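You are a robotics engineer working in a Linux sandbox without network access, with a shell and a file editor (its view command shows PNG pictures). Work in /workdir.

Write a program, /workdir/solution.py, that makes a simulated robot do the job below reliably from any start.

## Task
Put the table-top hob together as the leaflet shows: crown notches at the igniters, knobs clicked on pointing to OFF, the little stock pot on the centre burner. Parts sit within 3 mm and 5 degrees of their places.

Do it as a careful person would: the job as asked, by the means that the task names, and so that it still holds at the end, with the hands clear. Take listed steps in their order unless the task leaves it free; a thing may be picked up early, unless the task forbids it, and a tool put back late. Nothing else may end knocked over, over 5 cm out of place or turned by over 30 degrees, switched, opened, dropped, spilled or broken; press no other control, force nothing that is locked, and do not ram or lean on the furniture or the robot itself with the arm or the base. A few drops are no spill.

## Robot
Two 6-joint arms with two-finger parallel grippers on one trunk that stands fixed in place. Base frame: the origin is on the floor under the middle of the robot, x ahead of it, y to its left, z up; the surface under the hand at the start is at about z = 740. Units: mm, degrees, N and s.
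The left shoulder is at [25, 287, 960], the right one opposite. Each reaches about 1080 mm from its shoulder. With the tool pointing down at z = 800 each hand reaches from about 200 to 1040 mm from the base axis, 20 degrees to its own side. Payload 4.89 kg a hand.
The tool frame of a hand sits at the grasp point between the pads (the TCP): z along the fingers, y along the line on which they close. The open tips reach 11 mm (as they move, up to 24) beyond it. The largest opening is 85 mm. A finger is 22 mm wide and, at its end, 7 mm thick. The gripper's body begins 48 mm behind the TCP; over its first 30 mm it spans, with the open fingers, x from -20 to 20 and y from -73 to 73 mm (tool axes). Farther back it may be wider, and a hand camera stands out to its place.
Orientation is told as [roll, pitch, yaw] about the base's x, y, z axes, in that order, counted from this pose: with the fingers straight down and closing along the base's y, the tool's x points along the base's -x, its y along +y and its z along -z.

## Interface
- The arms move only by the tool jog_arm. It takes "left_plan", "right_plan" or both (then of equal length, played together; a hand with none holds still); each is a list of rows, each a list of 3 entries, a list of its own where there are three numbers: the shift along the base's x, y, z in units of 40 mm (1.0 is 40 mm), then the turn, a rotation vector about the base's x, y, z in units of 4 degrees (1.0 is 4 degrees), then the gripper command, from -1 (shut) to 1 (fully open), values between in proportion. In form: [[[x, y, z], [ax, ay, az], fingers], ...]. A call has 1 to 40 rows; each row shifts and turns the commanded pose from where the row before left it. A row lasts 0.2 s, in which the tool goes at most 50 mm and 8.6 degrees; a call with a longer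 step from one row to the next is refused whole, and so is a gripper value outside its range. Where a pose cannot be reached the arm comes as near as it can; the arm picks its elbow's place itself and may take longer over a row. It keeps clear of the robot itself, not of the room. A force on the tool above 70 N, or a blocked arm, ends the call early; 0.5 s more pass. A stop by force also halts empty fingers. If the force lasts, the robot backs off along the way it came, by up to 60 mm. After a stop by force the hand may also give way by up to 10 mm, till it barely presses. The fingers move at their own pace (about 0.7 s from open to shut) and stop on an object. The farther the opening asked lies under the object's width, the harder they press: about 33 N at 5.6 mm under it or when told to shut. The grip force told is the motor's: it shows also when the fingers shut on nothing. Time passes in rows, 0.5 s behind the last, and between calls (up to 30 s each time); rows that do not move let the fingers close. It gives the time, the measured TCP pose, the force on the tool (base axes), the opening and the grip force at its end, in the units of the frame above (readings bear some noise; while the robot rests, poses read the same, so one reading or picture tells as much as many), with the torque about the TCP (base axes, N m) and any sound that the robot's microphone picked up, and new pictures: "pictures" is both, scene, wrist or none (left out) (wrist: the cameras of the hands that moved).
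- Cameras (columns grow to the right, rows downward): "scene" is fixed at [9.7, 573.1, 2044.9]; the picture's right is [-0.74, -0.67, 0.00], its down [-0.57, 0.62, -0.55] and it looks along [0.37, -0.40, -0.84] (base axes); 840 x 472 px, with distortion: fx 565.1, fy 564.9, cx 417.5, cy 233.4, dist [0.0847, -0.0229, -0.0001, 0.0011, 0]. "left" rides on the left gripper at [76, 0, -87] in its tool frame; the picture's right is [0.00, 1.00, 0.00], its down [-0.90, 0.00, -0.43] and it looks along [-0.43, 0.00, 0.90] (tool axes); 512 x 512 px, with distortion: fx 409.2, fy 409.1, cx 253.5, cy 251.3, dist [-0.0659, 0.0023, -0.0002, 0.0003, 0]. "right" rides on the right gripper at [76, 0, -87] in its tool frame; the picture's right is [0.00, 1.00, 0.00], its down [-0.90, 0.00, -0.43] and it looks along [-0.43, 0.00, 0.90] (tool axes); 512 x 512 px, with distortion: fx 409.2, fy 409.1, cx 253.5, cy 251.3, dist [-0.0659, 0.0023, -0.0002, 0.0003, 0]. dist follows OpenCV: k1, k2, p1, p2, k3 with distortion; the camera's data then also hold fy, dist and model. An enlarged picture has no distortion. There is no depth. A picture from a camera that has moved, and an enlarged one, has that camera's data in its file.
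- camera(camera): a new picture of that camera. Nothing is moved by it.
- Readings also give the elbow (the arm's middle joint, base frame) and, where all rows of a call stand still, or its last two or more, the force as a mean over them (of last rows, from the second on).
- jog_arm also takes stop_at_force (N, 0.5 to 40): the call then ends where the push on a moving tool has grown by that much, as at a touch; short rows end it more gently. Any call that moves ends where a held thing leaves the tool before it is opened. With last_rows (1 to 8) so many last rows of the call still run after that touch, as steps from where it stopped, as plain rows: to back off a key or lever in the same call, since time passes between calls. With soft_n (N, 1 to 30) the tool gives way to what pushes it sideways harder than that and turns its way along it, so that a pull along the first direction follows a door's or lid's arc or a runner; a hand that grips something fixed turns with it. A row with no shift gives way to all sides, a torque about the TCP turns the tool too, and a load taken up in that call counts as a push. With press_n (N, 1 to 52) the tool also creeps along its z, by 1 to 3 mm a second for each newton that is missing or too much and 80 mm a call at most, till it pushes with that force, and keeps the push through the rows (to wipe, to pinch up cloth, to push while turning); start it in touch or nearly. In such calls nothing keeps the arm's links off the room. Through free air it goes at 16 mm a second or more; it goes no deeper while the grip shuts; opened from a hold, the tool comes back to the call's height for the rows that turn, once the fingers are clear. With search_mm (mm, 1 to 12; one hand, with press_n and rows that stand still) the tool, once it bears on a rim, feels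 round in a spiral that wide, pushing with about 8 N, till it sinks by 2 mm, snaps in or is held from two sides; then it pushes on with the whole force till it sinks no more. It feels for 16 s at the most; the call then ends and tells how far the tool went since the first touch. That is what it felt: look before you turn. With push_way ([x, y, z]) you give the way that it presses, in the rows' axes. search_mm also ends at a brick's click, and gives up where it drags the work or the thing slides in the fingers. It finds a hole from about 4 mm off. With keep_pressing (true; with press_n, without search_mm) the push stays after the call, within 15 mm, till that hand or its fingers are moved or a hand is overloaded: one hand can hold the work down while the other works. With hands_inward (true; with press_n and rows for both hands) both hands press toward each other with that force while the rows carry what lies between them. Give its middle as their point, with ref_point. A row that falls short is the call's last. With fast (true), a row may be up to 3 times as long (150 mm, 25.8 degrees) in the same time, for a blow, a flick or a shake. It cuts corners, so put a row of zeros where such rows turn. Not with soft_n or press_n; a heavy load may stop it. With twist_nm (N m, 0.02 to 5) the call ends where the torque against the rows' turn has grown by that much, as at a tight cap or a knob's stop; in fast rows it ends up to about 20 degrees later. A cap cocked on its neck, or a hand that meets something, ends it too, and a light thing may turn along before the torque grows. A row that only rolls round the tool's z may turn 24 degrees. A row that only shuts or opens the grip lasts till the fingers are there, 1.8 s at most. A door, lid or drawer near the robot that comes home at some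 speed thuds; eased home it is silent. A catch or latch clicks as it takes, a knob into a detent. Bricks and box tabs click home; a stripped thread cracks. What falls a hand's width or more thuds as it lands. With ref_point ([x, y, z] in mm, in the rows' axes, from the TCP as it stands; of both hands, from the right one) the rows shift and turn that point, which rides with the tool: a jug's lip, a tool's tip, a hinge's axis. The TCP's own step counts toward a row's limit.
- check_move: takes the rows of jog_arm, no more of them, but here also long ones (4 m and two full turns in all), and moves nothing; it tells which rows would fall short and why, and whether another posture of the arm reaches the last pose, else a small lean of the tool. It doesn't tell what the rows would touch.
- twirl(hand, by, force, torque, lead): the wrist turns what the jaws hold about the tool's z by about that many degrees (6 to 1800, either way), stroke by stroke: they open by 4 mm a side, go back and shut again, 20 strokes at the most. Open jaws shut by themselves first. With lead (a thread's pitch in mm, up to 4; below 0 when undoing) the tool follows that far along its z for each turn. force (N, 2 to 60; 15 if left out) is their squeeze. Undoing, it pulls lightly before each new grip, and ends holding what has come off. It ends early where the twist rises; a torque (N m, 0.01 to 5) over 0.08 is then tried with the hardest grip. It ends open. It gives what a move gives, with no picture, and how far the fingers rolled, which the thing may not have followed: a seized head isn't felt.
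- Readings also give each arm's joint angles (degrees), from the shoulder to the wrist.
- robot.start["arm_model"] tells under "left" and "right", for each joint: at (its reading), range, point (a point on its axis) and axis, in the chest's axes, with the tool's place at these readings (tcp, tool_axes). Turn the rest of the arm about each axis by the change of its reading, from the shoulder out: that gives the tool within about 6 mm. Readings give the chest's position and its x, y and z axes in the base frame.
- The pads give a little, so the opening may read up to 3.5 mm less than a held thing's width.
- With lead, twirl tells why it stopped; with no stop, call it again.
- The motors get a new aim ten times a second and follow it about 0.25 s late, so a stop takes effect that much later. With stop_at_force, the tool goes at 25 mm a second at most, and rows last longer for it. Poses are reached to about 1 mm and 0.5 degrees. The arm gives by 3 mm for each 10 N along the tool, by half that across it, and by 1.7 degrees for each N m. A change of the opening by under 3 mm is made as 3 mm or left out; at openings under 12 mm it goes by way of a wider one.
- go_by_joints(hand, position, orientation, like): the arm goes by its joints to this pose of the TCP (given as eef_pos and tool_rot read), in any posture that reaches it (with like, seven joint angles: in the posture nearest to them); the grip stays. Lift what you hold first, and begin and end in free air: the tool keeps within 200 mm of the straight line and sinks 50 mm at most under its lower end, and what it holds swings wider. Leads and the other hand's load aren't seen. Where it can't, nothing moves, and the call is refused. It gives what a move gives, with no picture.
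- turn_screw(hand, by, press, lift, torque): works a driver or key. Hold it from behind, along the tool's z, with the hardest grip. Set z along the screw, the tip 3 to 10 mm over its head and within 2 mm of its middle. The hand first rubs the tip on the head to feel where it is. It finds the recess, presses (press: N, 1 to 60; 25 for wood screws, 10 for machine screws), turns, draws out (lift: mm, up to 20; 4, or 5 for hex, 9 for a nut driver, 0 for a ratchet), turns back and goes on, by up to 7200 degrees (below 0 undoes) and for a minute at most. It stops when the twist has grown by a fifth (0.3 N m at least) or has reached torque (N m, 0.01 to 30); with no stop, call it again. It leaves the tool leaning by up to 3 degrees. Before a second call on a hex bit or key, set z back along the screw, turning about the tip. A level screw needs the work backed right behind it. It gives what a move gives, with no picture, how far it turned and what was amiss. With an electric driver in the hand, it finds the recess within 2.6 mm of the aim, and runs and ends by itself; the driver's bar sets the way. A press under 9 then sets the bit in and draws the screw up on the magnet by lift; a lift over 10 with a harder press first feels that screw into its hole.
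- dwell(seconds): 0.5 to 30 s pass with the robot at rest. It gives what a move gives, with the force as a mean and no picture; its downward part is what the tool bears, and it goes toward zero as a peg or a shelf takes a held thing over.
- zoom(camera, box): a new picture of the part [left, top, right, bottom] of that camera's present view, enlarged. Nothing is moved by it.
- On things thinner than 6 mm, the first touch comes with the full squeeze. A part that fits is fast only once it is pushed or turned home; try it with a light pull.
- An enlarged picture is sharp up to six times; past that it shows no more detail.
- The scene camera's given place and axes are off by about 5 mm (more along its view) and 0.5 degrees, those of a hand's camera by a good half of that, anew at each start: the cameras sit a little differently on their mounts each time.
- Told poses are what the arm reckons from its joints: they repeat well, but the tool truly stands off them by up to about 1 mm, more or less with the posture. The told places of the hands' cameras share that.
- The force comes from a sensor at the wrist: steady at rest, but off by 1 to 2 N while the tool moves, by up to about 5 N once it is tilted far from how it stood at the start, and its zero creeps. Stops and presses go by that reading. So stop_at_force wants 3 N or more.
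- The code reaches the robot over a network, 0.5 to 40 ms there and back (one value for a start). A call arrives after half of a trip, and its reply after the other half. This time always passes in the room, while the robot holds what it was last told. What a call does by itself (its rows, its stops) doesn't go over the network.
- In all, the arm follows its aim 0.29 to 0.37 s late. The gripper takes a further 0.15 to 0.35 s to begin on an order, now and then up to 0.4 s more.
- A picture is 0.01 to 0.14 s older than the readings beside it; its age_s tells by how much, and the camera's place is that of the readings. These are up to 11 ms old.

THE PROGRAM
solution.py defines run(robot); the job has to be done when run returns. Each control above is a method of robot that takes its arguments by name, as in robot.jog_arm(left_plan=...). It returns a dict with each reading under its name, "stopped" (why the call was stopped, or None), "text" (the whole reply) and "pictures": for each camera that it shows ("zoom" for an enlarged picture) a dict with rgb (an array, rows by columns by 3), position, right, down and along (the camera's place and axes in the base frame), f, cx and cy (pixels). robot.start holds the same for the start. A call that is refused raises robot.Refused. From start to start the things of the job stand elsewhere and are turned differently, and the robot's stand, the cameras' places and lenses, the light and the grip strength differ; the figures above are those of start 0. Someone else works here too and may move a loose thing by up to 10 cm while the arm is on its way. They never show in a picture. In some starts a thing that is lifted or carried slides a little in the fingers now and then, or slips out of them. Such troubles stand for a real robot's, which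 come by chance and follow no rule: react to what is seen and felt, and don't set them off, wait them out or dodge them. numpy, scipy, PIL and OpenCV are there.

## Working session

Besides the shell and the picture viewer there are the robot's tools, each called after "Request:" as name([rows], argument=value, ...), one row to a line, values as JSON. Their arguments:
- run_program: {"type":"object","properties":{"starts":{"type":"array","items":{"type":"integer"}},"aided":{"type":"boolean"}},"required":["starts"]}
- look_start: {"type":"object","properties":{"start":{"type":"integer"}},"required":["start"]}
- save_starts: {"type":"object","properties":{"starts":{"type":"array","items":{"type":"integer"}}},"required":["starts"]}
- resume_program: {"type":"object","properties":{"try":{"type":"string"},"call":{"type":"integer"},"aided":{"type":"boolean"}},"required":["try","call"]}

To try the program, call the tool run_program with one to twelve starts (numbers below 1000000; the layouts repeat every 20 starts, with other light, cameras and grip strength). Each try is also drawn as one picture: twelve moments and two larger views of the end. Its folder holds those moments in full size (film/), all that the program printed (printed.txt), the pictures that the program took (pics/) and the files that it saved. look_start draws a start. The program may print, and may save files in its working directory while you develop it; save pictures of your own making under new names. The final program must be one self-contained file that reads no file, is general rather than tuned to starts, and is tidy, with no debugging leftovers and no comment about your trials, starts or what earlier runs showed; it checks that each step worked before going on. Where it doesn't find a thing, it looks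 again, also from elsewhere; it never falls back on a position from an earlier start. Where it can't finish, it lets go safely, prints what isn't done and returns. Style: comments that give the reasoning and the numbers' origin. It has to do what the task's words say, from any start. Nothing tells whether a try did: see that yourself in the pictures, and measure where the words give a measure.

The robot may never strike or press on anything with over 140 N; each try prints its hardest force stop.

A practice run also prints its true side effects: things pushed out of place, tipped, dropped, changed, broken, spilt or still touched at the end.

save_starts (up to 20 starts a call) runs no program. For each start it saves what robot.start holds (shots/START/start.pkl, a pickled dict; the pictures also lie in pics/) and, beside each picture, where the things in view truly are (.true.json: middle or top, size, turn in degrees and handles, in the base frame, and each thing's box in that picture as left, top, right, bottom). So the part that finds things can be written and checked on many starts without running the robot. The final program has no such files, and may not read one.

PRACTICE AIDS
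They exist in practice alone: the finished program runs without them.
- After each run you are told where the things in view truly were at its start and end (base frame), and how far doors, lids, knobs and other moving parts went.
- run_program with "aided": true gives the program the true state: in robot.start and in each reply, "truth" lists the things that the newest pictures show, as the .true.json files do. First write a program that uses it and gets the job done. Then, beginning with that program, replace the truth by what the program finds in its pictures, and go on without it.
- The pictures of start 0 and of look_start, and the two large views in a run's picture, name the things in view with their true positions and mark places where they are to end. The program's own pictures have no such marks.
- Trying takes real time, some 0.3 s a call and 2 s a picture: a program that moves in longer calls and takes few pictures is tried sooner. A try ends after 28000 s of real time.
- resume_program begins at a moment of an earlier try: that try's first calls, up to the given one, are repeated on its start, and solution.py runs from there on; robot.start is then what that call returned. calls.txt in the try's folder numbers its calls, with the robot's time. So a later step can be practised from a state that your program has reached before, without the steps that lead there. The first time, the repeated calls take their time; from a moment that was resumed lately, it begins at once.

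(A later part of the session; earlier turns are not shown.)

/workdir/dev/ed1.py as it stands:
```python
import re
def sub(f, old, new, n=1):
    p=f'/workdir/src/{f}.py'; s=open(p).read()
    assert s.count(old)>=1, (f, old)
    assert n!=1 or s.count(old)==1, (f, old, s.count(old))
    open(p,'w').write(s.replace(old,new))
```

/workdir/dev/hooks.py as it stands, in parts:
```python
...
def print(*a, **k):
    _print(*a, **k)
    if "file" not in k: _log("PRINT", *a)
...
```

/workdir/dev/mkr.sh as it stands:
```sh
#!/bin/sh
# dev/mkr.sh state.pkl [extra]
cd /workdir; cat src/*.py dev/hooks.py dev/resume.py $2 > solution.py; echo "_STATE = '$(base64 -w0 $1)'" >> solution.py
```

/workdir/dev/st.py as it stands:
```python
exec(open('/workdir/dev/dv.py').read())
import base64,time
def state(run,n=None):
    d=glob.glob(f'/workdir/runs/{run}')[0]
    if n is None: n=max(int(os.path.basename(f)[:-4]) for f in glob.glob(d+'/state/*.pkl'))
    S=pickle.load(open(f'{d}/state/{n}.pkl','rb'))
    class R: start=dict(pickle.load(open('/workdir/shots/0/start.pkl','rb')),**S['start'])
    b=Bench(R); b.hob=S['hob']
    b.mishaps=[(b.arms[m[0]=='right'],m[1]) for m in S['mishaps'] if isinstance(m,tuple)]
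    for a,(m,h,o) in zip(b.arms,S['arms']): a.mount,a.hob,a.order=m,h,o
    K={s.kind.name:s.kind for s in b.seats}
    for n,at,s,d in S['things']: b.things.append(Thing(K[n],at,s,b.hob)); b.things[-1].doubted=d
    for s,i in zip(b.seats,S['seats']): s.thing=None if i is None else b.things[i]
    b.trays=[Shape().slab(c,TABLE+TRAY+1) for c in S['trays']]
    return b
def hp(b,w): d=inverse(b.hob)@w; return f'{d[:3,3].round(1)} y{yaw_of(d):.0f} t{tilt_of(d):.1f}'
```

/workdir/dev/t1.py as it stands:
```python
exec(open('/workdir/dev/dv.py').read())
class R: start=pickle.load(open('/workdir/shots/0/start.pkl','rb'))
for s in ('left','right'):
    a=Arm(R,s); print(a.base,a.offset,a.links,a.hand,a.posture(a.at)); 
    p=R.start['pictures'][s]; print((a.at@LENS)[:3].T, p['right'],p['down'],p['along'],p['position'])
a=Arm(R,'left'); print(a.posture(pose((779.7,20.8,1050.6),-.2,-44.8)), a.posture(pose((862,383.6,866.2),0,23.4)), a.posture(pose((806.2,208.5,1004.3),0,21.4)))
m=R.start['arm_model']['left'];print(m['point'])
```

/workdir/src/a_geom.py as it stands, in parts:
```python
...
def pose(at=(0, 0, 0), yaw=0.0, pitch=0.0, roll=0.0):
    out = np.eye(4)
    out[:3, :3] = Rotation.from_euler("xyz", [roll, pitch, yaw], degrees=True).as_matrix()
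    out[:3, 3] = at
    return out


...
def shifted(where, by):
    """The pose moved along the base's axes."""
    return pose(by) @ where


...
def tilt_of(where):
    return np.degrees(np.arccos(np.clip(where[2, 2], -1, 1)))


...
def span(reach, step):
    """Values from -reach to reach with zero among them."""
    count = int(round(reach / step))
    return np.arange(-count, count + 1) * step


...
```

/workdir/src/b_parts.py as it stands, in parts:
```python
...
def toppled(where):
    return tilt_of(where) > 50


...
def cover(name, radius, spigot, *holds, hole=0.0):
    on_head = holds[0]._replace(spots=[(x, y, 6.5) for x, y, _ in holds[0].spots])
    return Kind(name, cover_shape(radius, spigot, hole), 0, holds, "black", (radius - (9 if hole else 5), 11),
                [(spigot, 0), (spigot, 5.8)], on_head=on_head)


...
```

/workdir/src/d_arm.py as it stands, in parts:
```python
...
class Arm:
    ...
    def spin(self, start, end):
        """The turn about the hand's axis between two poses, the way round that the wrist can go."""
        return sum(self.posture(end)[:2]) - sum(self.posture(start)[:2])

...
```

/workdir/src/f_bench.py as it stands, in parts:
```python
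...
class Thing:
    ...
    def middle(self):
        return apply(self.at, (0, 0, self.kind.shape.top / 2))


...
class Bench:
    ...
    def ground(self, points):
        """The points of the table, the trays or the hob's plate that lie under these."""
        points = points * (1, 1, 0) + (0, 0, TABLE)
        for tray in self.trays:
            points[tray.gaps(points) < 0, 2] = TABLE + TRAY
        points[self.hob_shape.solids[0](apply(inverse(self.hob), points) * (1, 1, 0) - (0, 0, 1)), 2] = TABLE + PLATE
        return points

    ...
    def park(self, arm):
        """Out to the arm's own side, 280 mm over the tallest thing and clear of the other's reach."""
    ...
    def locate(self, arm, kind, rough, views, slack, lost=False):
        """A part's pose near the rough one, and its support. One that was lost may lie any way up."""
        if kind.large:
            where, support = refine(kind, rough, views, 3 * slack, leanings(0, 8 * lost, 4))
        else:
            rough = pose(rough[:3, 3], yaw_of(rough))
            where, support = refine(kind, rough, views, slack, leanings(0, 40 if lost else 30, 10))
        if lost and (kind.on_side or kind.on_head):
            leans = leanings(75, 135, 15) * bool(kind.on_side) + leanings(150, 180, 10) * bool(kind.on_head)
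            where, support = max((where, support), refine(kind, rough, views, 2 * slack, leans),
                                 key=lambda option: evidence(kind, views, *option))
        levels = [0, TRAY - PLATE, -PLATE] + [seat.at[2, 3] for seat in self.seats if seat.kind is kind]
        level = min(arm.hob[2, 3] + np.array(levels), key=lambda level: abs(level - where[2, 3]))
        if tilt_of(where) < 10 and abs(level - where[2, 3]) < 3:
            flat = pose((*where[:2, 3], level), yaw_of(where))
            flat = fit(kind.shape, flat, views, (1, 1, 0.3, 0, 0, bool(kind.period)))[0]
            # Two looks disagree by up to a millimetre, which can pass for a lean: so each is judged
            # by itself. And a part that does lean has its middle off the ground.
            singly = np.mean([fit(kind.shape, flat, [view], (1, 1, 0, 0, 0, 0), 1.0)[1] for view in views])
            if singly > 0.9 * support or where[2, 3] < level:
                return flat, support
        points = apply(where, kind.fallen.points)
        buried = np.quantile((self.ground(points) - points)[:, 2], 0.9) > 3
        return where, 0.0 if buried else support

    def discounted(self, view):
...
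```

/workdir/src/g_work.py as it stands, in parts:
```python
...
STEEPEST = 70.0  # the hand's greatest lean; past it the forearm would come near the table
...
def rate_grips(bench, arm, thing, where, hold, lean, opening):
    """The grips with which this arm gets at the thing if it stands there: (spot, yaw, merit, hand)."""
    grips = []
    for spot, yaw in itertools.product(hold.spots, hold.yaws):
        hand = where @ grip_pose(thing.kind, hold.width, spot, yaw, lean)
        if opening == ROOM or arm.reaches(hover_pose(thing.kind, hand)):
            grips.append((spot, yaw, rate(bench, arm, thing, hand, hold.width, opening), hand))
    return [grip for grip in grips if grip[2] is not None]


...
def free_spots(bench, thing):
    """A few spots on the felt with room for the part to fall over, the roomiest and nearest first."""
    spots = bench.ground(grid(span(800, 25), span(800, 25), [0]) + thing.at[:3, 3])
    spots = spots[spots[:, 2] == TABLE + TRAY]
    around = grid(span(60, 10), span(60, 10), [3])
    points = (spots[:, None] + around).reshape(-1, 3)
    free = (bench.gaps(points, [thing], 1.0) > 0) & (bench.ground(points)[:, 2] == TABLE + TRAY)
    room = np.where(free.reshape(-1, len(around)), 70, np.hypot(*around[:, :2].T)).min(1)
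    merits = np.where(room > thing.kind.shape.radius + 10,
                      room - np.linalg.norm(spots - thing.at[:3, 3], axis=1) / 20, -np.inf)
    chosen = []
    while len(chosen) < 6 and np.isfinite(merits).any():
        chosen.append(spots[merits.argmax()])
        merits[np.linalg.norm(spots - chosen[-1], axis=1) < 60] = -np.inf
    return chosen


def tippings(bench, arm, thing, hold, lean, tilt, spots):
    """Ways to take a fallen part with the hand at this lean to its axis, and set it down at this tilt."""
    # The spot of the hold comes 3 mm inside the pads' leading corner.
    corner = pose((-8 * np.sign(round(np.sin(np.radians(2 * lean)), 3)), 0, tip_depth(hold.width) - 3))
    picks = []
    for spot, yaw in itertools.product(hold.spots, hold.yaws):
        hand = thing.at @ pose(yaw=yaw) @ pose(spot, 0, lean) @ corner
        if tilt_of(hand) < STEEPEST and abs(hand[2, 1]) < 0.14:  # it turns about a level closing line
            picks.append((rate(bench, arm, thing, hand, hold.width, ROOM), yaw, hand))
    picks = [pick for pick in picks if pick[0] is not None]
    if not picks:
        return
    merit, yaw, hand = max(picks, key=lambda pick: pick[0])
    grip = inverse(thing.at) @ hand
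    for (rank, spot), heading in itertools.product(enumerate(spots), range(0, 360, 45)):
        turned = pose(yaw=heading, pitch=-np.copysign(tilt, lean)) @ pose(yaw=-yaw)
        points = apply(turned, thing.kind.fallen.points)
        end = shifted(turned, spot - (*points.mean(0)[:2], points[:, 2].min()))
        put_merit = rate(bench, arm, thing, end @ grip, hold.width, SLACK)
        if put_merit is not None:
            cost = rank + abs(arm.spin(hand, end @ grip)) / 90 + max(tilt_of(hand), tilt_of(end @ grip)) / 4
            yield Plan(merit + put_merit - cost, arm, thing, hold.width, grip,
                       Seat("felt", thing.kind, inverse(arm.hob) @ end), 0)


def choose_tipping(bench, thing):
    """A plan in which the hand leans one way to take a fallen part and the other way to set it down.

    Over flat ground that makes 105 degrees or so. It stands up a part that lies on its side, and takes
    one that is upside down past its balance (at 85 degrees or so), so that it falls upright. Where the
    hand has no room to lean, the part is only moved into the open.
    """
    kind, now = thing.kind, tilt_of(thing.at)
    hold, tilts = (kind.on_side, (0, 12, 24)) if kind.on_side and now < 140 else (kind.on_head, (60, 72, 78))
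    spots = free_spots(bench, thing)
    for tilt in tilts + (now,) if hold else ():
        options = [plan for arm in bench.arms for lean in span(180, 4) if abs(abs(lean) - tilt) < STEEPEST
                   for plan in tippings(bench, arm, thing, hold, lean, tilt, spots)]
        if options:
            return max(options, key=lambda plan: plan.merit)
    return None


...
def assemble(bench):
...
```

View /tmp/o.png

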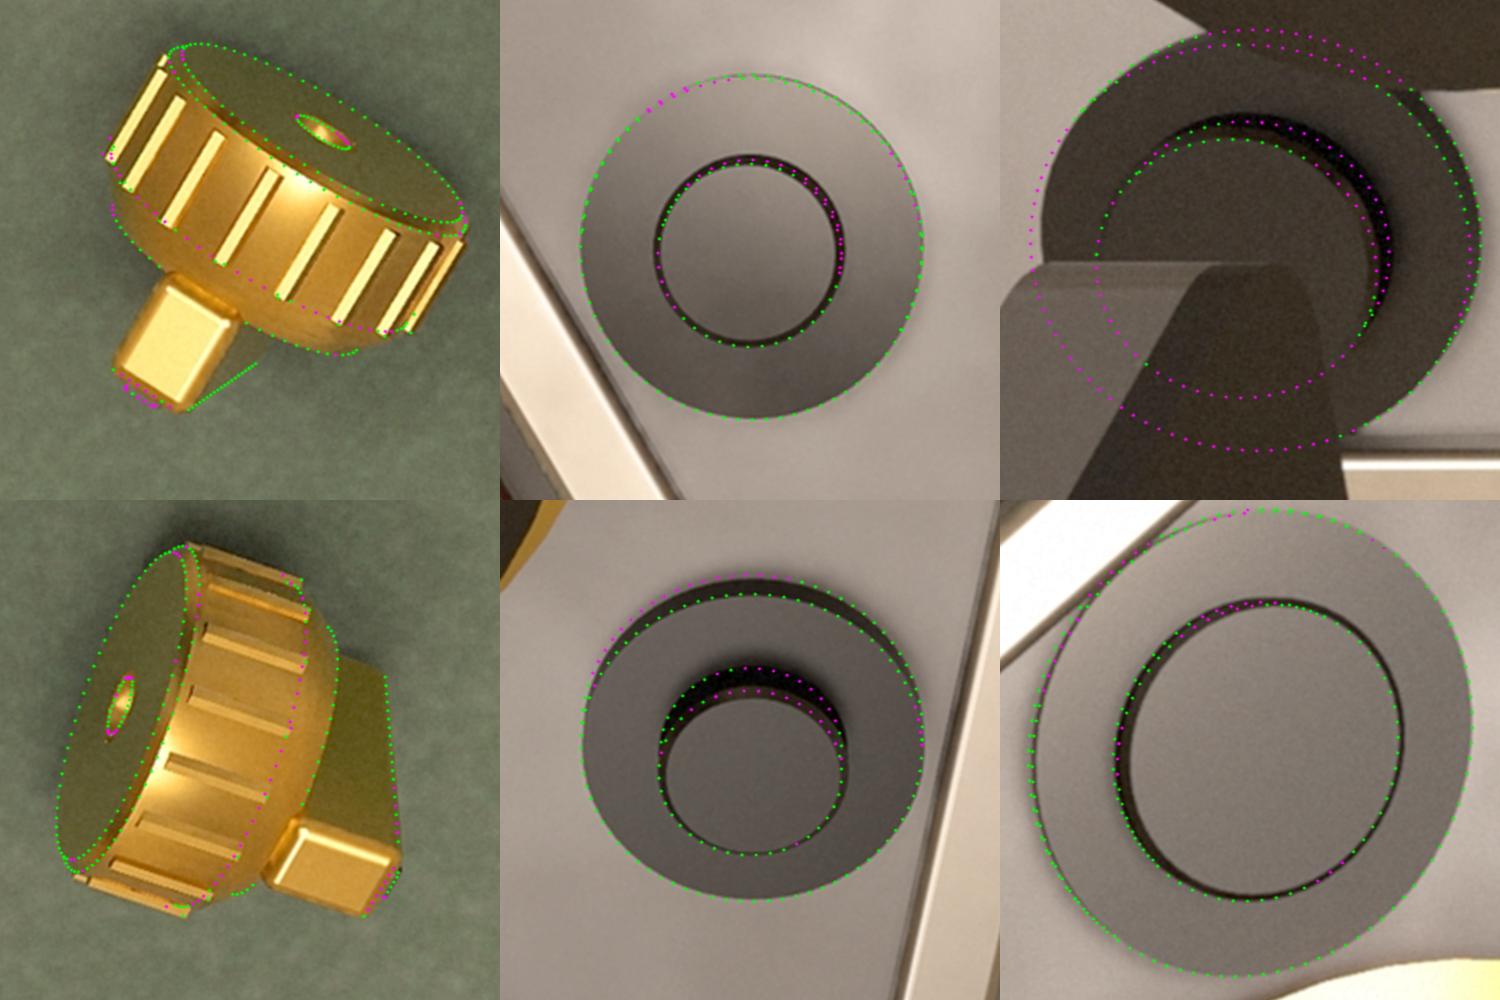

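```bash
cd /workdir && cat > /tmp/ed4.py <<'EOF'
exec(open('/workdir/dev/ed1.py').read())
sub('b_parts', "[(spigot, 0), (spigot, 5.8)], on_head=on_head)", "[(spigot - 0.2, 0), (spigot + 0.5, 0.8), (spigot + 0.5, 5.8)], on_head=on_head)")
f='g_work'
sub(f, '''def tippings(bench, arm, thing, hold, lean, tilt, spots):
    """Ways to take a fallen part with the hand at this lean to its axis, and set it down at this tilt."""
''', '''def tippings(bench, arm, thing, hold, lean, tilts, spots):
    """Ways to take a fallen part with the hand at this lean to its axis, and set it down at one of the tilts."""
    tilts = [tilt for tilt in tilts if abs(abs(lean) - tilt) < STEEPEST]
''')
sub(f, "    for spot, yaw in itertools.product(hold.spots, hold.yaws):\n        hand = thing.at @ pose(yaw=yaw)", "    for spot, yaw in itertools.product(hold.spots, hold.yaws) if tilts else ():\n        hand = thing.at @ pose(yaw=yaw)")
sub(f, "for (rank, spot), heading in itertools.product(enumerate(spots), range(0, 360, 45)):", "for (rank, spot), tilt, heading in itertools.product(enumerate(spots), tilts, range(0, 360, 45)):")
sub(f, "cost = rank + abs(arm.spin(hand, end @ grip)) / 90 + max(tilt_of(hand), tilt_of(end @ grip)) / 4", "cost = rank + abs(arm.spin(hand, end @ grip)) / 90 + max(map(tilt_of, (hand, end @ grip))) / 4 + tilt / 5")
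sub(f, '''    for tilt in tilts + (now,) if hold else ():
        options = [plan for arm in bench.arms for lean in span(180, 4) if abs(abs(lean) - tilt) < STEEPEST
                   for plan in tippings(bench, arm, thing, hold, lean, tilt, spots)]
''', '''    for ends, step in ((tilts, 4), ([now], 12)) if hold else ():
        options = [plan for arm in bench.arms for lean in span(180, step)
                   for plan in tippings(bench, arm, thing, hold, lean, ends, spots)]
''')
sub(f, "len(chosen) < 6", "len(chosen) < 4")
EOF
python3 /tmp/ed4.py; OMP_NUM_THREADS=1 python3 /tmp/t1.py; for r in 48 42 51 53 54 46; do echo $r $(ls runs/022_start$r/state | sed 's/.pkl//' | sort -n | tr '\n' ' '); done; grep -n "INJECTED\|PRINT" runs/022_start{48,51,42}/log.txt | cut -c1-170 | head -60
```

```text
[734 1367s]   refine knob [730, 734] [ -95.97 -312.37  -62.78] y150.1 t0.1 -> [ -92.77 -312.85  -63.21] y157.9 t3.6 s0.22
   [-105.9 -303.8  -38. ] y158 t90.1 0.56 155
   [-105.9 -303.7  -37.8] y-30 t90.1 0.54 143
  t 8.283148288726807
   ('right', '[ -85.3 -315.2  -27.5] y-33 t38.4', '->', '[218.5  -5.3 -49.9] y-75 t12.0', '[218.5 -10.9 -24.8] y90 t40.0', np.float64(5.174955935162114)) 10.305721998214722
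[300 467s]   refine inner cover [296, 300] [ 78.01 -46.89  15.95] y0.1 t0.2 -> [ 81.06 -42.89   7.69] y0.9 t29.0 s0.34
   [ 79.5 -45.7  13.8] y-168 t179.8 0.79 247
   [ 79.5 -45.7  13.8] y115 t179.6 0.78 242
  t 0.5094079971313477
   ('right', '[ 87.6 -50.3  26.5] y150 t47.8', '->', '[   5.1 -351.2  -36.7] y0 t77.9', '[   5.2 -365.5  -30.2] y-90 t54.1', np.float64(-17.362259006699468)) 7.248181581497192
[459 786s]   refine small cover [457, 459] [ 67.98 -24.78   1.27] y0.2 t0.2 -> [ 76.26 -31.    -3.31] y0.2 t9.2 s0.58
   [ 76.1 -29.5  13.8] y75 t177.7 0.68 208
   [ 76.1 -29.4  13.8] y-28 t177.6 0.66 197
  t 0.5705208778381348
   ('right', '[ 72.2 -30.1  26.8] y16 t34.6', '->', '[   2.2 -384.8  -31.5] y-135 t77.9', '[   2.3 -398.4  -30. ] y-90 t66.1', np.float64(-29.0059650790872)) 4.35306191444397
48 36 264 284 296 306 328 340 349 370 393 414 435 457 469 479 500 522 537 546 570 602 627 649 671 694 716 727 817
42 36 159 180 202 223 232 239 261 282 293 302 322 344 356 366 386 399 409 427 437 459 482 507 531 553 575 597 606 615 624 633 642 651 660
51 36 189 210 232 245 252 265 274 295 317 337 357 374 383 405 418 459 483 507 516 540 586 610
53 36 157 177 199 211 218 230 238 252 261 282 305 315 323 343 355 365 381 390 408 417 438 449 519 522 592 596 665 669 738 741 811 815 884 887 957
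54 36 157 169 174 194 216 221 226 248 271 292 313 326 335 356 368 377 397 417 440 451
46 36 206 227 250 272 292 314 334 355 377 397 409 418 434 443 465 477 528 537 560 570 593 617 640 644 687 692 702 733 756 778 800 823 842
runs/022_start48/log.txt:238:[293 429s] INJECTED inner crown [72.82  0.53 37.48] y0.1 t0.2
runs/022_start48/log.txt:241:[296 442s] PRINT inner crown: injected: the held thing left the tool
runs/022_start48/log.txt:285:[337 514s] INJECTED medium crown [ -75.35 -180.31   24.1 ] y-24.9 t0.3
runs/022_start48/log.txt:288:[340 526s] PRINT medium crown: injected: the held thing left the tool
runs/022_start48/log.txt:417:[466 804s] INJECTED small cover [79.76 85.39 41.24] y12.2 t0.3
runs/022_start48/log.txt:420:[469 816s] PRINT small cover: injected: the held thing left the tool
runs/022_start48/log.txt:488:[534 948s] INJECTED centre grate [ 0.17 -0.17 59.45] y-0.3 t0.5
runs/022_start48/log.txt:491:[537 956s] PRINT middle grate: injected: the held thing left the tool
runs/022_start48/log.txt:683:[724 1350s] INJECTED knob [-136.79 -262.2    39.3 ] y-29.6 t16.5
runs/022_start48/log.txt:686:[727 1360s] PRINT right knob: injected: the held thing left the tool
runs/022_start48/log.txt:751:[817 1543s] PRINT right knob: there is no way to grip it
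runs/022_start48/log.txt:845:[964 1842s] PRINT right knob: it is nowhere to be seen
runs/022_start48/log.txt:846:[965 1848s] PRINT Not done: right knob, pot
runs/022_start51/log.txt:213:[242 338s] INJECTED medium crown [  22.76 -332.77   -6.52] y-129.8 t0.2
runs/022_start51/log.txt:216:[245 345s] PRINT medium crown: injected: the held thing left the tool
runs/022_start51/log.txt:235:[262 377s] INJECTED medium crown [ -22.1  -143.4    33.14] y-0.2 t0.5
runs/022_start51/log.txt:238:[265 391s] PRINT medium crown: injected: the held thing left the tool
runs/022_start51/log.txt:291:[317 504s] PRINT small crown: it sits askew
runs/022_start51/log.txt:349:[371 609s] INJECTED inner cover [ 0.48 -0.08 35.99] y0.2 t0.2
runs/022_start51/log.txt:352:[374 616s] PRINT inner cover: injected: the held thing left the tool
runs/022_start51/log.txt:397:[415 701s] INJECTED small cover [79.64 -4.96 42.37] y18.8 t0.3
runs/022_start51/log.txt:400:[418 713s] PRINT small cover: injected: the held thing left the tool
runs/022_start51/log.txt:431:[459 786s] PRINT small cover: there is no way to grip it
runs/022_start51/log.txt:453:[483 842s] PRINT small cover: there is no way to grip it
runs/022_start51/log.txt:475:[507 902s] PRINT small cover: there is no way to grip it
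runs/022_start51/log.txt:488:[516 934s] PRINT small cover: there is no way to grip it
runs/022_start51/log.txt:510:[540 995s] PRINT small cover: there is no way to grip it
runs/022_start51/log.txt:544:[586 1106s] PRINT small cover: there is no way to grip it
runs/022_start51/log.txt:566:[610 1170s] PRINT small cover: there is no way to grip it
runs/022_start51/log.txt:567:[611 1202s] PRINT Not done: small cover, left grate, middle grate, right grate, left bezel, middle bezel, right bezel, left knob, middle knob
runs/022_start42/log.txt:215:[232 323s] PRINT small crown: the grip isn't of the right width
runs/022_start42/log.txt:276:[290 446s] INJECTED inner cover [72.78  0.42 43.94] y0.1 t0.1
runs/022_start42/log.txt:279:[293 458s] PRINT inner cover: injected: the held thing left the tool
runs/022_start42/log.txt:343:[353 570s] INJECTED small cover [ 80.82 167.28  46.7 ] y-0.0 t0.4
runs/022_start42/log.txt:346:[356 584s] PRINT small cover: injected: the held thing left the tool
runs/022_start42/log.txt:386:[396 664s] INJECTED side grate [ -0.25 167.79  43.  ] y-0.1 t0.3
runs/022_start42/log.txt:389:[399 670s] PRINT left grate: injected: the held thing left the tool
runs/022_start42/log.txt:416:[424 721s] INJECTED centre grate [-0.34  0.43 32.26] y-0.1 t0.1
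runs/022_start42/log.txt:419:[427 729s] PRINT middle grate: injected: the held thing left the tool
runs/022_start42/log.txt:596:[597 1087s] PRINT right knob: there is no way to grip it
runs/022_start42/log.txt:609:[606 1099s] PRINT right knob: there is no way to grip it
runs/022_start42/log.txt:622:[615 1116s] PRINT right knob: there is no way to grip it
runs/022_start42/log.txt:635:[624 1133s] PRINT right knob: there is no way to grip it
runs/022_start42/log.txt:648:[633 1149s] PRINT right knob: there is no way to grip it
runs/022_start42/log.txt:661:[642 1166s] PRINT right knob: there is no way to grip it
runs/022_start42/log.txt:674:[651 1183s] PRINT right knob: there is no way to grip it
runs/022_start42/log.txt:687:[660 1200s] PRINT right knob: there is no way to grip it
runs/022_start42/log.txt:688:[661 1211s] PRINT Not done: right knob, pot
```

```bash
cd /workdir && cat > dev/one.py <<'EOF'

class _Stop(Exception): pass
_bring2 = bring
def bring(bench, seat):
    _bring2(bench, seat)
    if seat.thing: raise _Stop
def _go(b):
    b.find_hob = lambda: None; b.calibrate = lambda arm: None
    try: assemble(b)
    except _Stop: pass
    except Hitch as h: print(h)
    b.park(b.busy or b.arms[0])
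EOF
sh dev/mkr.sh runs/022_start51/state/418.pkl dev/one.py
```

```text
(no output)
```

Request:
resume_program(try="022_start51", call=418)

```text
start 51: the program ran to its end; ended at 1007 s after 109 calls; force stops 0; side effects: none; picture: runs/023_start51/film.png
truly, at the start (base frame, mm): table-top hob middle [655.0, 170.0, 781.0], turned -90.0 degrees; small burner crown middle [694.0, -259.0, 758.0], turned 72.0 degrees; small burner cover middle [810.0, -145.0, 755.0], turned 17.0 degrees; medium burner crown middle [710.0, -163.0, 758.0], turned 140.0 degrees; medium burner cover middle [795.0, -257.0, 755.0], turned -90.0 degrees; big burner crown middle [548.0, 529.0, 758.0], turned -133.0 degrees; ring burner cover middle [713.0, 540.0, 755.0], turned -90.0 degrees; inner burner crown middle [807.0, 585.0, 758.0], turned -90.0 degrees; inner burner cover middle [904.0, 549.0, 746.0], turned 135.0 degrees; side grate middle [925.0, 367.0, 771.0], turned -90.0 degrees; ringed centre grate middle [925.0, -5.0, 771.0], turned -90.0 degrees; side grate middle [925.0, 192.0, 771.0], turned -90.0 degrees; knob bezel middle [623.0, -141.0, 753.0], turned -90.0 degrees; knob bezel middle [585.0, -297.0, 753.0], turned 10.0 degrees; knob bezel middle [770.0, -371.0, 744.0], turned 137.0 degrees; little stock pot middle [954.0, -256.0, 803.0], turned -94.0 degrees
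truly, at the end (base frame, mm): table-top hob middle [655.0, 170.0, 781.0], turned -90.0 degrees; small burner crown middle [688.0, 337.0, 816.0], turned -90.0 degrees; small burner cover middle [688.0, 337.0, 826.0], turned 115.0 degrees; medium burner crown middle [688.0, 3.0, 816.0], turned -90.0 degrees; medium burner cover middle [688.0, 3.0, 826.0], turned -90.0 degrees; big burner crown middle [688.0, 170.0, 816.0], turned -90.0 degrees; ring burner cover middle [688.0, 170.0, 826.0], turned -90.0 degrees; inner burner crown middle [689.0, 170.0, 821.0], turned -90.0 degrees; inner burner cover middle [689.0, 170.0, 831.0], turned 132.0 degrees; side grate middle [925.0, 367.0, 771.0], turned -90.0 degrees; ringed centre grate middle [925.0, -5.0, 771.0], turned -90.0 degrees; side grate middle [925.0, 192.0, 771.0], turned -90.0 degrees; knob bezel middle [623.0, -141.0, 753.0], turned -90.0 degrees; knob bezel middle [585.0, -297.0, 753.0], turned 10.0 degrees; knob bezel middle [770.0, -371.0, 744.0], turned 137.0 degrees; little stock pot middle [954.0, -256.0, 803.0], turned -94.0 degrees
```

```bash
cd /workdir; cut -c1-230 runs/023_start51/log.txt
```

```text
[0 0s] SURVEY [80. -5. 48.] (150.0, 420, 0) ['small cover']
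[2 717s]   cand small cover [ 74.84 -30.11   1.27] y0.2 t0.2 c0.36
[2 717s]   cand small cover [  6.73 137.1   46.43] y0.2 t0.2 c0.72
[2 717s]   cand small cover [-2.76  2.16  1.15] y0.2 t0.2 c0.42
[7 722s]   refine small cover [3, 7] [ 74.84 -30.11   1.27] y0.2 t0.2 -> [ 76.07 -29.77  -3.85] y0.2 t0.3 s0.66 e93
[7 722s]   refine small cover [3, 7] [ 74.84 -30.11   1.27] y0.2 t0.2 -> [ 76.03 -29.59  13.25] y112.6 t179.5 s0.67 e245
[7 722s]   refine small cover [3, 7] [ 77.11 -29.74  -2.7 ] y0.2 t0.2 -> [ 76.08 -29.75  -3.84] y0.2 t0.5 s0.65 e92
[7 722s]   refine small cover [3, 7] [ 77.11 -29.74  -2.7 ] y0.2 t0.2 -> [ 76.06 -29.6   13.28] y76.6 t179.7 s0.67 e241
[8 722s]   refine small cover [4, 8] [  6.73 137.1   46.43] y0.2 t0.2 -> [  6.2  145.05  50.45] y0.8 t22.7 s0.03 e-31
[8 722s]   refine small cover [4, 8] [  6.73 137.1   46.43] y0.2 t0.2 -> [  9.37 132.52  69.31] y-2.1 t150.4 s0.09 e-64
[8 722s]   refine small cover [4, 8] [  5.51 155.3   10.96] y0.2 t0.2 -> [  2.68 164.78   6.07] y0.9 t18.1 s0.04 e-18
[8 722s]   refine small cover [4, 8] [  5.51 155.3   10.96] y0.2 t0.2 -> [ -0.33 164.04   4.3 ] y23.1 t159.1 s0.28 e6
[9 722s]   refine small cover [5, 9] [-2.76  2.16  1.15] y0.2 t0.2 -> [-10.61   5.71   3.24] y-2.4 t30.6 s0.27 e2
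[9 722s]   refine small cover [5, 9] [-2.76  2.16  1.15] y0.2 t0.2 -> [-5.38 -1.37 11.54] y5.7 t154.4 s0.17 e-9
[9 722s]   refine small cover [5, 9] [-4.55 -2.17  3.11] y0.2 t0.2 -> [-10.05   0.75   4.16] y-0.6 t22.6 s0.08 e-14
[9 722s]   refine small cover [5, 9] [-4.55 -2.17  3.11] y0.2 t0.2 -> [-5.01 -0.49 13.69] y0.9 t154.5 s0.23 e-3
[9 722s]   FOUND small cover [ 76.03 -29.59  13.25] y112.6 t179.5 s0.67
[9 722s] TIP small cover right [ 76.03 -29.59  13.25] y112.6 t179.5 hand [ 79.83 -28.48  26.31] y15.2 t12.3 -> [  77.17 -354.49  -42.45] y156.6 t179.7 hand [  81.27 -354.5   -29.43] y0.2 t11.7 merit -24.2 cpu 11.4
[12 748s]   jog right 5 {'stop_at_force': 10} [ 67.4  -31.16  85.05] y15.1 t12.3 F [-0.2, 0.2, -0.1] w 59.2 []
[13 751s]   jog right 13 {'stop_at_force': 6} [ 76.6  -29.05  39.38] y15.2 t12.3 F [-0.2, -0.1, -0.1] w 59.2 []
[14 753s]   jog right 7 {'stop_at_force': 6} [ 79.23 -28.71  26.99] y15.4 t12.5 F [-0.5, 0.2, 0.0] w 59.2 []
[15 755s]   jog right 2 {} [ 79.43 -28.61  27.09] y15.4 t12.5 F [0.1, 0.1, 2.4] w 48.1 []
[17 765s]   jog right 20 {'stop_at_force': 10} [  81.4  -355.03  -13.33] y0.1 t11.6 F [-0.3, 0.0, -1.0] w 48.1 []
[18 768s]   jog right 13 {'stop_at_force': 4} [  80.73 -354.71  -27.23] y0.2 t11.6 F [-0.1, 0.4, 0.2] w 48.1 ["stopped in row 11 (right hand): the force on the tool changed by as much as was asked; the commanded pose now lies on t
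[19 769s]   jog right 2 {} [  80.63 -354.61  -27.23] y0.6 t11.8 F [-0.2, 0.3, -0.1] w 54.4 []
[20 771s] SURVEY [  77. -355.  -47.] (150.0, 420, 0) ['small cover']
[22 774s]   cand small cover [  74.46 -354.65  -53.34] y0.2 t0.2 c0.67
[22 774s]   cand small cover [ 159.13 -244.39  -52.94] y0.2 t0.2 c0.13
[22 774s]   cand small cover [ -58.23 -315.1   -23.58] y0.2 t0.2 c0.40
[27 780s]   refine small cover [23, 27] [  74.46 -354.65  -53.34] y0.2 t0.2 -> [  76.63 -354.8   -59.49] y0.2 t0.6 s0.67 e112
[27 780s]   refine small cover [23, 27] [  74.46 -354.65  -53.34] y0.2 t0.2 -> [  76.58 -354.94  -42.79] y-18.1 t179.2 s0.64 e236
[27 780s]   refine small cover [23, 27] [  75.81 -354.62  -61.23] y0.2 t0.2 -> [  76.63 -354.8   -59.49] y0.2 t0.6 s0.66 e111
[27 780s]   refine small cover [23, 27] [  75.81 -354.62  -61.23] y0.2 t0.2 -> [  76.58 -354.94  -42.79] y-1.1 t179.3 s0.65 e240
[28 780s]   refine small cover [24, 28] [ 159.13 -244.39  -52.94] y0.2 t0.2 -> [ 159.44 -250.04  -50.23] y0.2 t0.2 s0.05 e-48
[28 780s]   refine small cover [24, 28] [ 159.13 -244.39  -52.94] y0.2 t0.2 -> [ 153.12 -252.25  -53.1 ] y1.5 t151.4 s0.16 e-40
[28 780s]   refine small cover [24, 28] [ 164.55 -239.92  -62.  ] y0.2 t0.2 -> [ 166.89 -237.82  -65.95] y0.2 t12.4 s0.05 e-45
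[28 780s]   refine small cover [24, 28] [ 164.55 -239.92  -62.  ] y0.2 t0.2 -> [ 156.64 -245.54  -60.67] y-6.4 t148.0 s0.17 e-34
[29 780s]   refine small cover [25, 29] [ -58.23 -315.1   -23.58] y0.2 t0.2 -> [ -58.89 -311.62  -20.11] y0.2 t2.3 s0.03 e-47
[29 780s]   refine small cover [25, 29] [ -58.23 -315.1   -23.58] y0.2 t0.2 -> [ -52.87 -313.29  -21.33] y-11.1 t137.5 s0.10 e-58
[29 780s]   refine small cover [25, 29] [ -64.32 -311.07  -60.87] y0.2 t0.2 -> [ -63.21 -309.73  -61.92] y0.1 t10.1 s0.01 e-30
[29 780s]   refine small cover [25, 29] [ -64.32 -311.07  -60.87] y0.2 t0.2 -> [ -64.72 -312.7   -60.06] y18.7 t155.0 s0.10 e-48
[29 780s]   FOUND small cover [  76.58 -354.94  -42.79] y-1.1 t179.3 s0.65
[29 780s] TIP small cover right [  76.58 -354.94  -42.79] y-1.1 t179.3 hand [  76.58 -355.09  -31.01] y-74.8 t0.7 -> [  26.77 -405.13  -42.59] y28.1 t179.4 hand [  26.83 -405.24  -30.82] y-44.8 t0.6 merit -27.9 cpu 11.3
[31 805s]   jog right 18 {'stop_at_force': 10} [  77.51 -355.93   28.76] y-75.0 t0.9 F [-0.2, -0.3, 0.1] w 59.2 []
[32 808s]   jog right 13 {'stop_at_force': 6} [  76.81 -355.34  -17.44] y-75.0 t0.9 F [0.0, 0.0, 0.1] w 59.2 []
[33 810s]   jog right 7 {'stop_at_force': 6} [  76.74 -354.92  -30.44] y-74.5 t0.7 F [-0.4, -0.3, 0.2] w 59.2 []
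[34 812s]   jog right 2 {} [  76.74 -354.82  -30.34] y-74.5 t0.7 F [-0.4, 0.0, 0.2] w 48.1 []
[36 816s]   jog right 2 {'stop_at_force': 10} [  26.55 -404.89  -15.65] y-44.7 t0.7 F [-0.5, 0.0, -1.2] w 48.1 []
[37 819s]   jog right 13 {'stop_at_force': 4} [  26.79 -404.97  -30.55] y-44.6 t0.9 F [0.2, 0.1, 0.8] w 48.1 ["stopped in row 13 (right hand): the force on the tool changed by as much as was asked; the commanded pose now lies on t
[38 820s]   jog right 2 {} [  26.79 -404.97  -30.45] y-44.6 t0.9 F [0.0, 0.0, 0.1] w 53.6 []
[39 823s] SURVEY [  27. -405.  -49.] (150.0, 420, 0) ['small cover']
[41 827s]   cand small cover [  24.26 -405.07  -53.56] y0.2 t0.2 c0.74
[41 827s]   cand small cover [  79.67 -537.38  -62.68] y0.2 t0.2 c0.04
[41 827s]   cand small cover [  67.03 -525.01  -17.68] y0.2 t0.2 c0.51
[46 833s]   refine small cover [42, 46] [  24.26 -405.07  -53.56] y0.2 t0.2 -> [  26.33 -404.83  -59.81] y0.2 t0.5 s0.73 e128
[46 833s]   refine small cover [42, 46] [  24.26 -405.07  -53.56] y0.2 t0.2 -> [  26.35 -405.    -43.08] y-108.6 t179.2 s0.64 e236
[46 833s]   refine small cover [42, 46] [  26.93 -405.05  -57.49] y0.2 t0.2 -> [  26.33 -404.84  -59.81] y0.2 t0.4 s0.73 e128
[46 833s]   refine small cover [42, 46] [  26.93 -405.05  -57.49] y0.2 t0.2 -> [  26.35 -405.    -43.08] y-109.3 t179.2 s0.64 e237
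[47 833s]   refine small cover [43, 47] [  79.67 -537.38  -62.68] y0.2 t0.2 -> [  83.98 -540.27  -69.31] y-0.1 t5.9 s0.01 e-36
[47 833s]   refine small cover [43, 47] [  79.67 -537.38  -62.68] y0.2 t0.2 -> [  85.47 -534.91  -52.19] y-28.2 t154.0 s0.08 e-60
[47 833s]   refine small cover [43, 47] [  84.43 -540.26  -71.85] y0.2 t0.2 -> [  82.71 -542.06  -70.16] y0.6 t8.7 s0.01 e-39
[47 833s]   refine small cover [43, 47] [  84.43 -540.26  -71.85] y0.2 t0.2 -> [  85.12 -535.97  -52.21] y-26.1 t160.8 s0.08 e-61
[48 833s]   refine small cover [44, 48] [  67.03 -525.01  -17.68] y0.2 t0.2 -> [  63.95 -525.29  -12.94] y0.2 t5.0 s0.02 e-57
[48 833s]   refine small cover [44, 48] [  67.03 -525.01  -17.68] y0.2 t0.2 -> [  68.   -516.84   -9.09] y8.5 t146.1 s0.05 e-89
[48 833s]   refine small cover [44, 48] [  80.13 -536.66  -54.3 ] y0.2 t0.2 -> [  85.19 -540.6   -60.78] y0.2 t3.0 s0.01 e-38
[48 833s]   refine small cover [44, 48] [  80.13 -536.66  -54.3 ] y0.2 t0.2 -> [  85.11 -535.51  -50.06] y49.5 t158.1 s0.09 e-58
[48 833s]   FOUND small cover [  26.35 -405.    -43.08] y-109.3 t179.2 s0.64
[48 833s] TIP small cover right [  26.35 -405.    -43.08] y-109.3 t179.2 hand [  26.37 -405.17  -31.31] y-74.9 t0.8 -> [  26.4  -405.05  -42.53] y-85.7 t179.2 hand [  26.48 -405.18  -30.76] y-44.8 t0.8 merit -25.2 cpu 12.0
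[50 858s]   jog right 18 {'stop_at_force': 10} [  27.15 -405.68   28.85] y-74.7 t0.8 F [-0.1, -0.2, 0.0] w 59.2 []
[51 861s]   jog right 13 {'stop_at_force': 6} [  25.96 -406.29  -17.05] y-74.7 t0.8 F [-0.3, -0.3, 0.1] w 59.2 []
[52 863s]   jog right 7 {'stop_at_force': 6} [  26.69 -404.56  -31.75] y-74.7 t0.7 F [-0.1, -0.5, 0.1] w 59.2 []
[53 866s]   jog right 2 {} [  26.69 -404.56  -31.65] y-75.0 t0.7 F [-0.3, -0.3, 0.0] w 47.7 []
[55 869s]   jog right 2 {'stop_at_force': 10} [  26.36 -404.69  -16.75] y-45.1 t0.7 F [0.0, -0.3, -1.3] w 47.7 []
[56 872s]   jog right 13 {'stop_at_force': 4} [  26.79 -404.56  -31.65] y-44.7 t0.4 F [0.0, 0.0, 0.9] w 47.7 ["stopped in row 13 (right hand): the force on the tool changed by as much as was asked; the commanded pose now lies on t
[57 874s]   jog right 2 {} [  26.79 -404.56  -31.65] y-44.7 t0.4 F [-0.1, -0.2, 0.1] w 54.0 []
[58 876s] SURVEY [  27. -405.  -49.] (150.0, 420, 0) ['small cover']
[60 880s]   cand small cover [  24.24 -405.1   -53.56] y0.2 t0.2 c0.69
[60 880s]   cand small cover [  79.66 -537.41  -62.68] y0.2 t0.2 c0.04
[60 880s]   cand small cover [  67.02 -525.04  -17.68] y0.2 t0.2 c0.54
[65 886s]   refine small cover [61, 65] [  24.24 -405.1   -53.56] y0.2 t0.2 -> [  26.72 -404.9   -59.24] y0.2 t0.4 s0.69 e117
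[65 886s]   refine small cover [61, 65] [  24.24 -405.1   -53.56] y0.2 t0.2 -> [  26.66 -405.03  -42.53] y4.4 t179.3 s0.67 e253
[65 886s]   refine small cover [61, 65] [  26.91 -405.07  -57.49] y0.2 t0.2 -> [  26.72 -404.9   -59.23] y0.2 t0.4 s0.68 e116
[65 886s]   refine small cover [61, 65] [  26.91 -405.07  -57.49] y0.2 t0.2 -> [  26.64 -405.04  -42.56] y-15.9 t179.2 s0.66 e249
[66 886s]   refine small cover [62, 66] [  79.66 -537.41  -62.68] y0.2 t0.2 -> [  82.67 -541.34  -68.68] y0.2 t7.3 s0.01 e-40
[66 886s]   refine small cover [62, 66] [  79.66 -537.41  -62.68] y0.2 t0.2 -> [  84.62 -536.07  -53.36] y40.1 t158.6 s0.08 e-61
[66 886s]   refine small cover [62, 66] [  83.85 -539.7   -70.02] y0.2 t0.2 -> [  82.87 -540.88  -68.98] y0.2 t5.4 s0.01 e-39
[66 886s]   refine small cover [62, 66] [  83.85 -539.7   -70.02] y0.2 t0.2 -> [  84.44 -535.8   -52.97] y-3.3 t160.2 s0.08 e-61
[67 886s]   refine small cover [63, 67] [  67.02 -525.04  -17.68] y0.2 t0.2 -> [  64.85 -525.39   -9.57] y0.2 t2.7 s0.02 e-58
[67 886s]   refine small cover [63, 67] [  67.02 -525.04  -17.68] y0.2 t0.2 -> [  67.78 -517.49   -9.96] y-0.3 t147.5 s0.05 e-88
[67 886s]   refine small cover [63, 67] [  80.04 -536.62  -54.34] y0.2 t0.2 -> [  84.4  -540.84  -60.02] y0.2 t2.1 s0.01 e-39
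[67 886s]   refine small cover [63, 67] [  80.04 -536.62  -54.34] y0.2 t0.2 -> [  84.44 -535.49  -53.04] y-10.9 t158.9 s0.09 e-56
[67 886s]   FOUND small cover [  26.66 -405.03  -42.53] y4.4 t179.3 s0.67
[67 886s] TIP small cover right [  26.66 -405.03  -42.53] y4.4 t179.3 hand [  30.05 -417.59  -33.97] y-74.7 t64.6 -> [  21.56 -405.06  -32.7 ] y105.2 t71.9 hand [   9.27 -405.12  -23.13] y0.1 t44.1 merit -18.0 cpu 14.0
[69 916s]   jog right 29 {'stop_at_force': 10} [  44.63 -469.35   -8.33] y-74.7 t64.6 F [1.3, -1.6, 2.0] w 58.8 []
[70 920s]   jog right 13 {'stop_at_force': 6} [  34.06 -429.55  -28.28] y-74.7 t64.6 F [1.6, -1.9, 1.7] w 58.8 []
[71 922s]   jog right 7 {'stop_at_force': 6} [  29.63 -417.35  -34.07] y-74.7 t64.6 F [1.6, -1.9, 1.5] w 58.8 []
[72 924s]   jog right 2 {} [  29.63 -417.35  -33.87] y-74.8 t64.7 F [1.5, -1.6, 1.7] w 47.7 []
[74 932s]   jog right 6 {'stop_at_force': 10} [   9.24 -404.76   -8.39] y0.3 t44.0 F [-0.1, 0.8, -1.1] w 47.7 []
[75 935s]   jog right 13 {'stop_at_force': 4} [  10.07 -405.53  -23.99] y0.3 t44.1 F [0.3, 1.0, 1.3] w 47.7 ["stopped in row 12 (right hand): the force on the tool changed by as much as was asked; the commanded pose now lies on th
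[76 936s]   jog right 2 {} [  10.07 -405.53  -23.89] y0.3 t44.1 F [-0.2, 0.7, 0.4] w 53.6 []
[77 939s] SURVEY [  28. -405.  -31.] (150.0, 420, 0) ['small cover']
[79 942s]   cand small cover [  10.22 -402.62  -53.58] y0.2 t0.2 c0.81
[79 942s]   cand small cover [  73.05 -529.97  -32.68] y0.2 t0.2 c0.57
[79 942s]   cand small cover [ -97.18 -460.5   -23.94] y0.2 t0.2 c0.50
[84 948s]   refine small cover [80, 84] [  10.22 -402.62  -53.58] y0.2 t0.2 -> [  10.92 -404.5   -54.05] y0.2 t4.7 s0.66 e104
[84 948s]   refine small cover [80, 84] [  10.22 -402.62  -53.58] y0.2 t0.2 -> [  11.4  -403.98  -54.04] y24.3 t165.9 s0.20 e-30
[84 948s]   refine small cover [80, 84] [  10.49 -404.6   -55.57] y0.2 t0.2 -> [  11.09 -404.2   -54.18] y-0.1 t5.2 s0.67 e100
[84 948s]   refine small cover [80, 84] [  10.49 -404.6   -55.57] y0.2 t0.2 -> [  10.7  -404.25  -56.  ] y-18.8 t159.2 s0.20 e-32
[85 948s]   refine small cover [81, 85] [  73.05 -529.97  -32.68] y0.2 t0.2 -> [  72.86 -530.6   -40.6 ] y0.2 t14.9 s0.02 e-45
[85 948s]   refine small cover [81, 85] [  73.05 -529.97  -32.68] y0.2 t0.2 -> [  79.46 -539.25  -36.45] y-41.2 t161.6 s0.10 e-46
[85 948s]   refine small cover [81, 85] [  83.83 -539.26  -69.5 ] y0.2 t0.2 -> [  83.13 -541.72  -71.42] y0.2 t5.5 s0.01 e-34
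[85 948s]   refine small cover [81, 85] [  83.83 -539.26  -69.5 ] y0.2 t0.2 -> [  85.87 -537.95  -55.56] y34.5 t162.5 s0.10 e-46
[86 948s]   refine small cover [82, 86] [ -97.18 -460.5   -23.94] y0.2 t0.2 -> [ -96.72 -460.64  -19.51] y0.2 t13.6 s0.01 e-57
[86 948s]   refine small cover [82, 86] [ -97.18 -460.5   -23.94] y0.2 t0.2 -> [ -96.95 -456.21  -15.77] y2.2 t148.6 s0.09 e-60
[86 948s]   refine small cover [82, 86] [-102.3  -465.92  -63.24] y0.2 t0.2 -> [-102.28 -466.56  -61.25] y-0.1 t6.9 s0.01 e-33
[86 948s]   refine small cover [82, 86] [-102.3  -465.92  -63.24] y0.2 t0.2 -> [-101.87 -464.2   -58.74] y-13.6 t152.7 s0.14 e-29
[86 948s]   FOUND small cover [  10.53 -404.05  -55.38] y-0.1 t0.2 s0.67
[86 948s] PLAN small cover -> small cover left [  10.53 -404.05  -55.38] y-0.1 t0.2 grip [-3.2   1.85 28.34] y-30.0 t10.0 turn -330 merit 8.1 cpu 2.2
[89 964s]   fit take [89] [  11.91 -404.55  -54.37] y-0.1 t0.2 d [ 1.39 -0.5   1.01] [-0.1 -0.  -0. ] s0.59
[90 967s]   jog left 13 {'stop_at_force': 6} [   6.14 -401.36  -12.29] y-30.1 t10.2 F [0.1, -1.0, -1.6] w 59.2 []
[91 969s]   jog left 7 {'stop_at_force': 6} [   7.97 -402.53  -25.19] y-30.1 t10.1 F [0.1, -1.1, -0.8] w 59.2 []
[92 971s]   jog left 2 {} [   8.67 -402.13  -26.09] y-30.2 t10.0 F [0.4, -0.6, -1.0] w 48.1 []
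[94 973s]   fit <genexpr> [94] [  11.13 -404.46  -23.96] y-0.0 t0.2 d [-0.49  0.19  0.62] [0. 0. 0.] s0.83
[94 973s]   fit <genexpr> [94] [  10.77 -404.27  -23.6 ] y-0.0 t0.3 d [ 1.3  -0.87 -1.64] [0.2 0.4 0. ] s0.87
[94 973s]   held [ -1.34  -0.58 -27.86] y30.0 t9.8 moved [-0.41 -0.08  0.7 ] [ 0.  0. -0.]
[94 973s]   route [array([  11., -404.,  -24.]), array([ -95., -294.,  -24.]), array([-95., 167., -24.]), array([ 24., 167.,  46.])]
[97 985s]   fit <genexpr> [97] [ 22.33 167.96  46.45] y30.3 t0.1 d [-0.29  0.69 -0.6 ] [ 0. -0. -0.] s0.84
[97 985s]   fit <genexpr> [97] [ 22.08 167.83  46.68] y30.3 t0.6 d [ 1.29 -0.36 -1.01] [-0.4  0.4 -0. ] s0.87
[97 985s]   held [ -2.02  -0.13 -28.35] y30.0 t9.8 moved [-0.69  0.45 -0.49] [-0. -0. -0.]
[98 985s]   fit sight_seat [98] [ -0.16 167.8   18.43] y0.2 t0.1 d [0.14 0.39 0.07] [0. 0. 0.] s0.69
[100 987s]   jog left 5 {'stop_at_force': 6} [ -3.05 167.97  65.87] y-0.3 t9.6 F [-0.3, -0.4, -2.0] w 47.7 []
[101 989s]   jog left 5 {'stop_at_force': 6} [ -2.93 168.08  58.87] y0.2 t10.3 F [0.2, -1.1, -2.0] w 47.7 []
[101 989s]   goal [ -3.04 167.9   46.7 ] y0.1 t9.9 now off [ 0.14  0.21 12.17] [ 0.1 -0.4  0. ]
[102 992s]   jog left 11 {'stop_at_force': 4} [ -2.9  168.    46.47] y0.2 t9.9 F [-0.4, -0.4, -1.3] w 47.7 ["stopped in row 10 (left hand): the force on the tool changed by as much as was asked; the commanded pose now lies on the 
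[102 992s]   SUNK small cover off [ 0.14  0.11 -0.23] [-0.1 -0.   0.1]
[103 993s]   jog left 2 {} [ -2.9  168.1   46.47] y0.2 t9.9 F [-0.1, -0.2, -1.4] w 53.6 []
[108 1002s]   refine small cover [106, 108] [ -0.01 167.84  18.2 ] y30.3 t0.2 -> [  0.02 167.68  18.62] y30.3 t0.8 s0.77 e136
[108 1002s] RESULT small cover [0.22 0.29 0.24] y30.1 t0.1 s0.77 None
```

```bash
cd /workdir && cat > /tmp/ed5.py <<'EOF'
exec(open('/workdir/dev/ed1.py').read())
sub('f_bench', '''        buried = np.quantile((self.ground(points) - points)[:, 2], 0.9) > 3
        return where, 0.0 if buried else support
''', '''        depths = (self.ground(points) - points)[:, 2]
        if toppled(where):  # the fingertips go close to its lowest point, so err on the high side
            where = shifted(where, (0, 0, np.clip(depths.max() + 1.3, 0, 3)))
        return where, 0.0 if np.quantile(depths, 0.9) > 3 else support
''')
sub('g_work', '''    for ends, step in ((tilts, 4), ([now], 12)) if hold else ():
        options = [plan for arm in bench.arms for lean in span(180, step)
                   for plan in tippings(bench, arm, thing, hold, lean, ends, spots)]
''', '''    elsewhere = [spot for spot in spots if np.linalg.norm(spot - thing.middle()) > 50]
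    for ends, places, step in ((tilts, spots, 4), ([now], elsewhere, 12)) if hold else ():
        options = [plan for arm in bench.arms for lean in span(180, step)
                   for plan in tippings(bench, arm, thing, hold, lean, ends, places)]
''')
EOF
python3 /tmp/ed5.py; OMP_NUM_THREADS=1 python3 /tmp/t1.py; sh dev/mkr.sh runs/022_start42/state/293.pkl dev/one.py
```

```text
[734 1367s]   refine knob [730, 734] [ -95.97 -312.37  -62.78] y150.1 t0.1 -> [ -92.77 -312.85  -63.21] y157.9 t3.6 s0.22
   [-105.9 -303.8  -38. ] y158 t90.1 0.56 155
   [-105.9 -303.7  -37.8] y-30 t90.1 0.54 143
  t 8.414028882980347
   ('right', '[ -85.3 -315.2  -27.5] y-33 t38.4', '->', '[218.5  -5.3 -49.9] y-75 t12.0', '[218.5 -10.9 -24.8] y90 t40.0', np.float64(5.174955935162114)) 11.286410331726074
[300 467s]   refine inner cover [296, 300] [ 78.01 -46.89  15.95] y0.1 t0.2 -> [ 81.06 -42.89   7.69] y0.9 t29.0 s0.34
   [ 79.5 -45.7  13.8] y-168 t179.8 0.79 247
   [ 79.5 -45.7  13.8] y115 t179.6 0.78 242
  t 0.607844352722168
   ('right', '[ 87.6 -50.3  26.5] y150 t47.8', '->', '[   5.1 -351.2  -36.7] y0 t77.9', '[   5.2 -365.5  -30.2] y-90 t54.1', np.float64(-17.362259006699468)) 7.942890882492065
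[459 786s]   refine small cover [457, 459] [ 67.98 -24.78   1.27] y0.2 t0.2 -> [ 76.26 -31.    -3.31] y0.2 t9.2 s0.58
   [ 76.1 -29.5  14.3] y75 t177.7 0.68 208
   [ 76.1 -29.4  14.3] y-28 t177.6 0.66 196
  t 0.6555089950561523
   ('right', '[ 72.2 -30.1  27.4] y16 t34.6', '->', '[   2.2 -384.8  -31.5] y-135 t77.9', '[   2.3 -398.4  -30. ] y-90 t66.1', np.float64(-29.005965079087314)) 5.069537401199341
```

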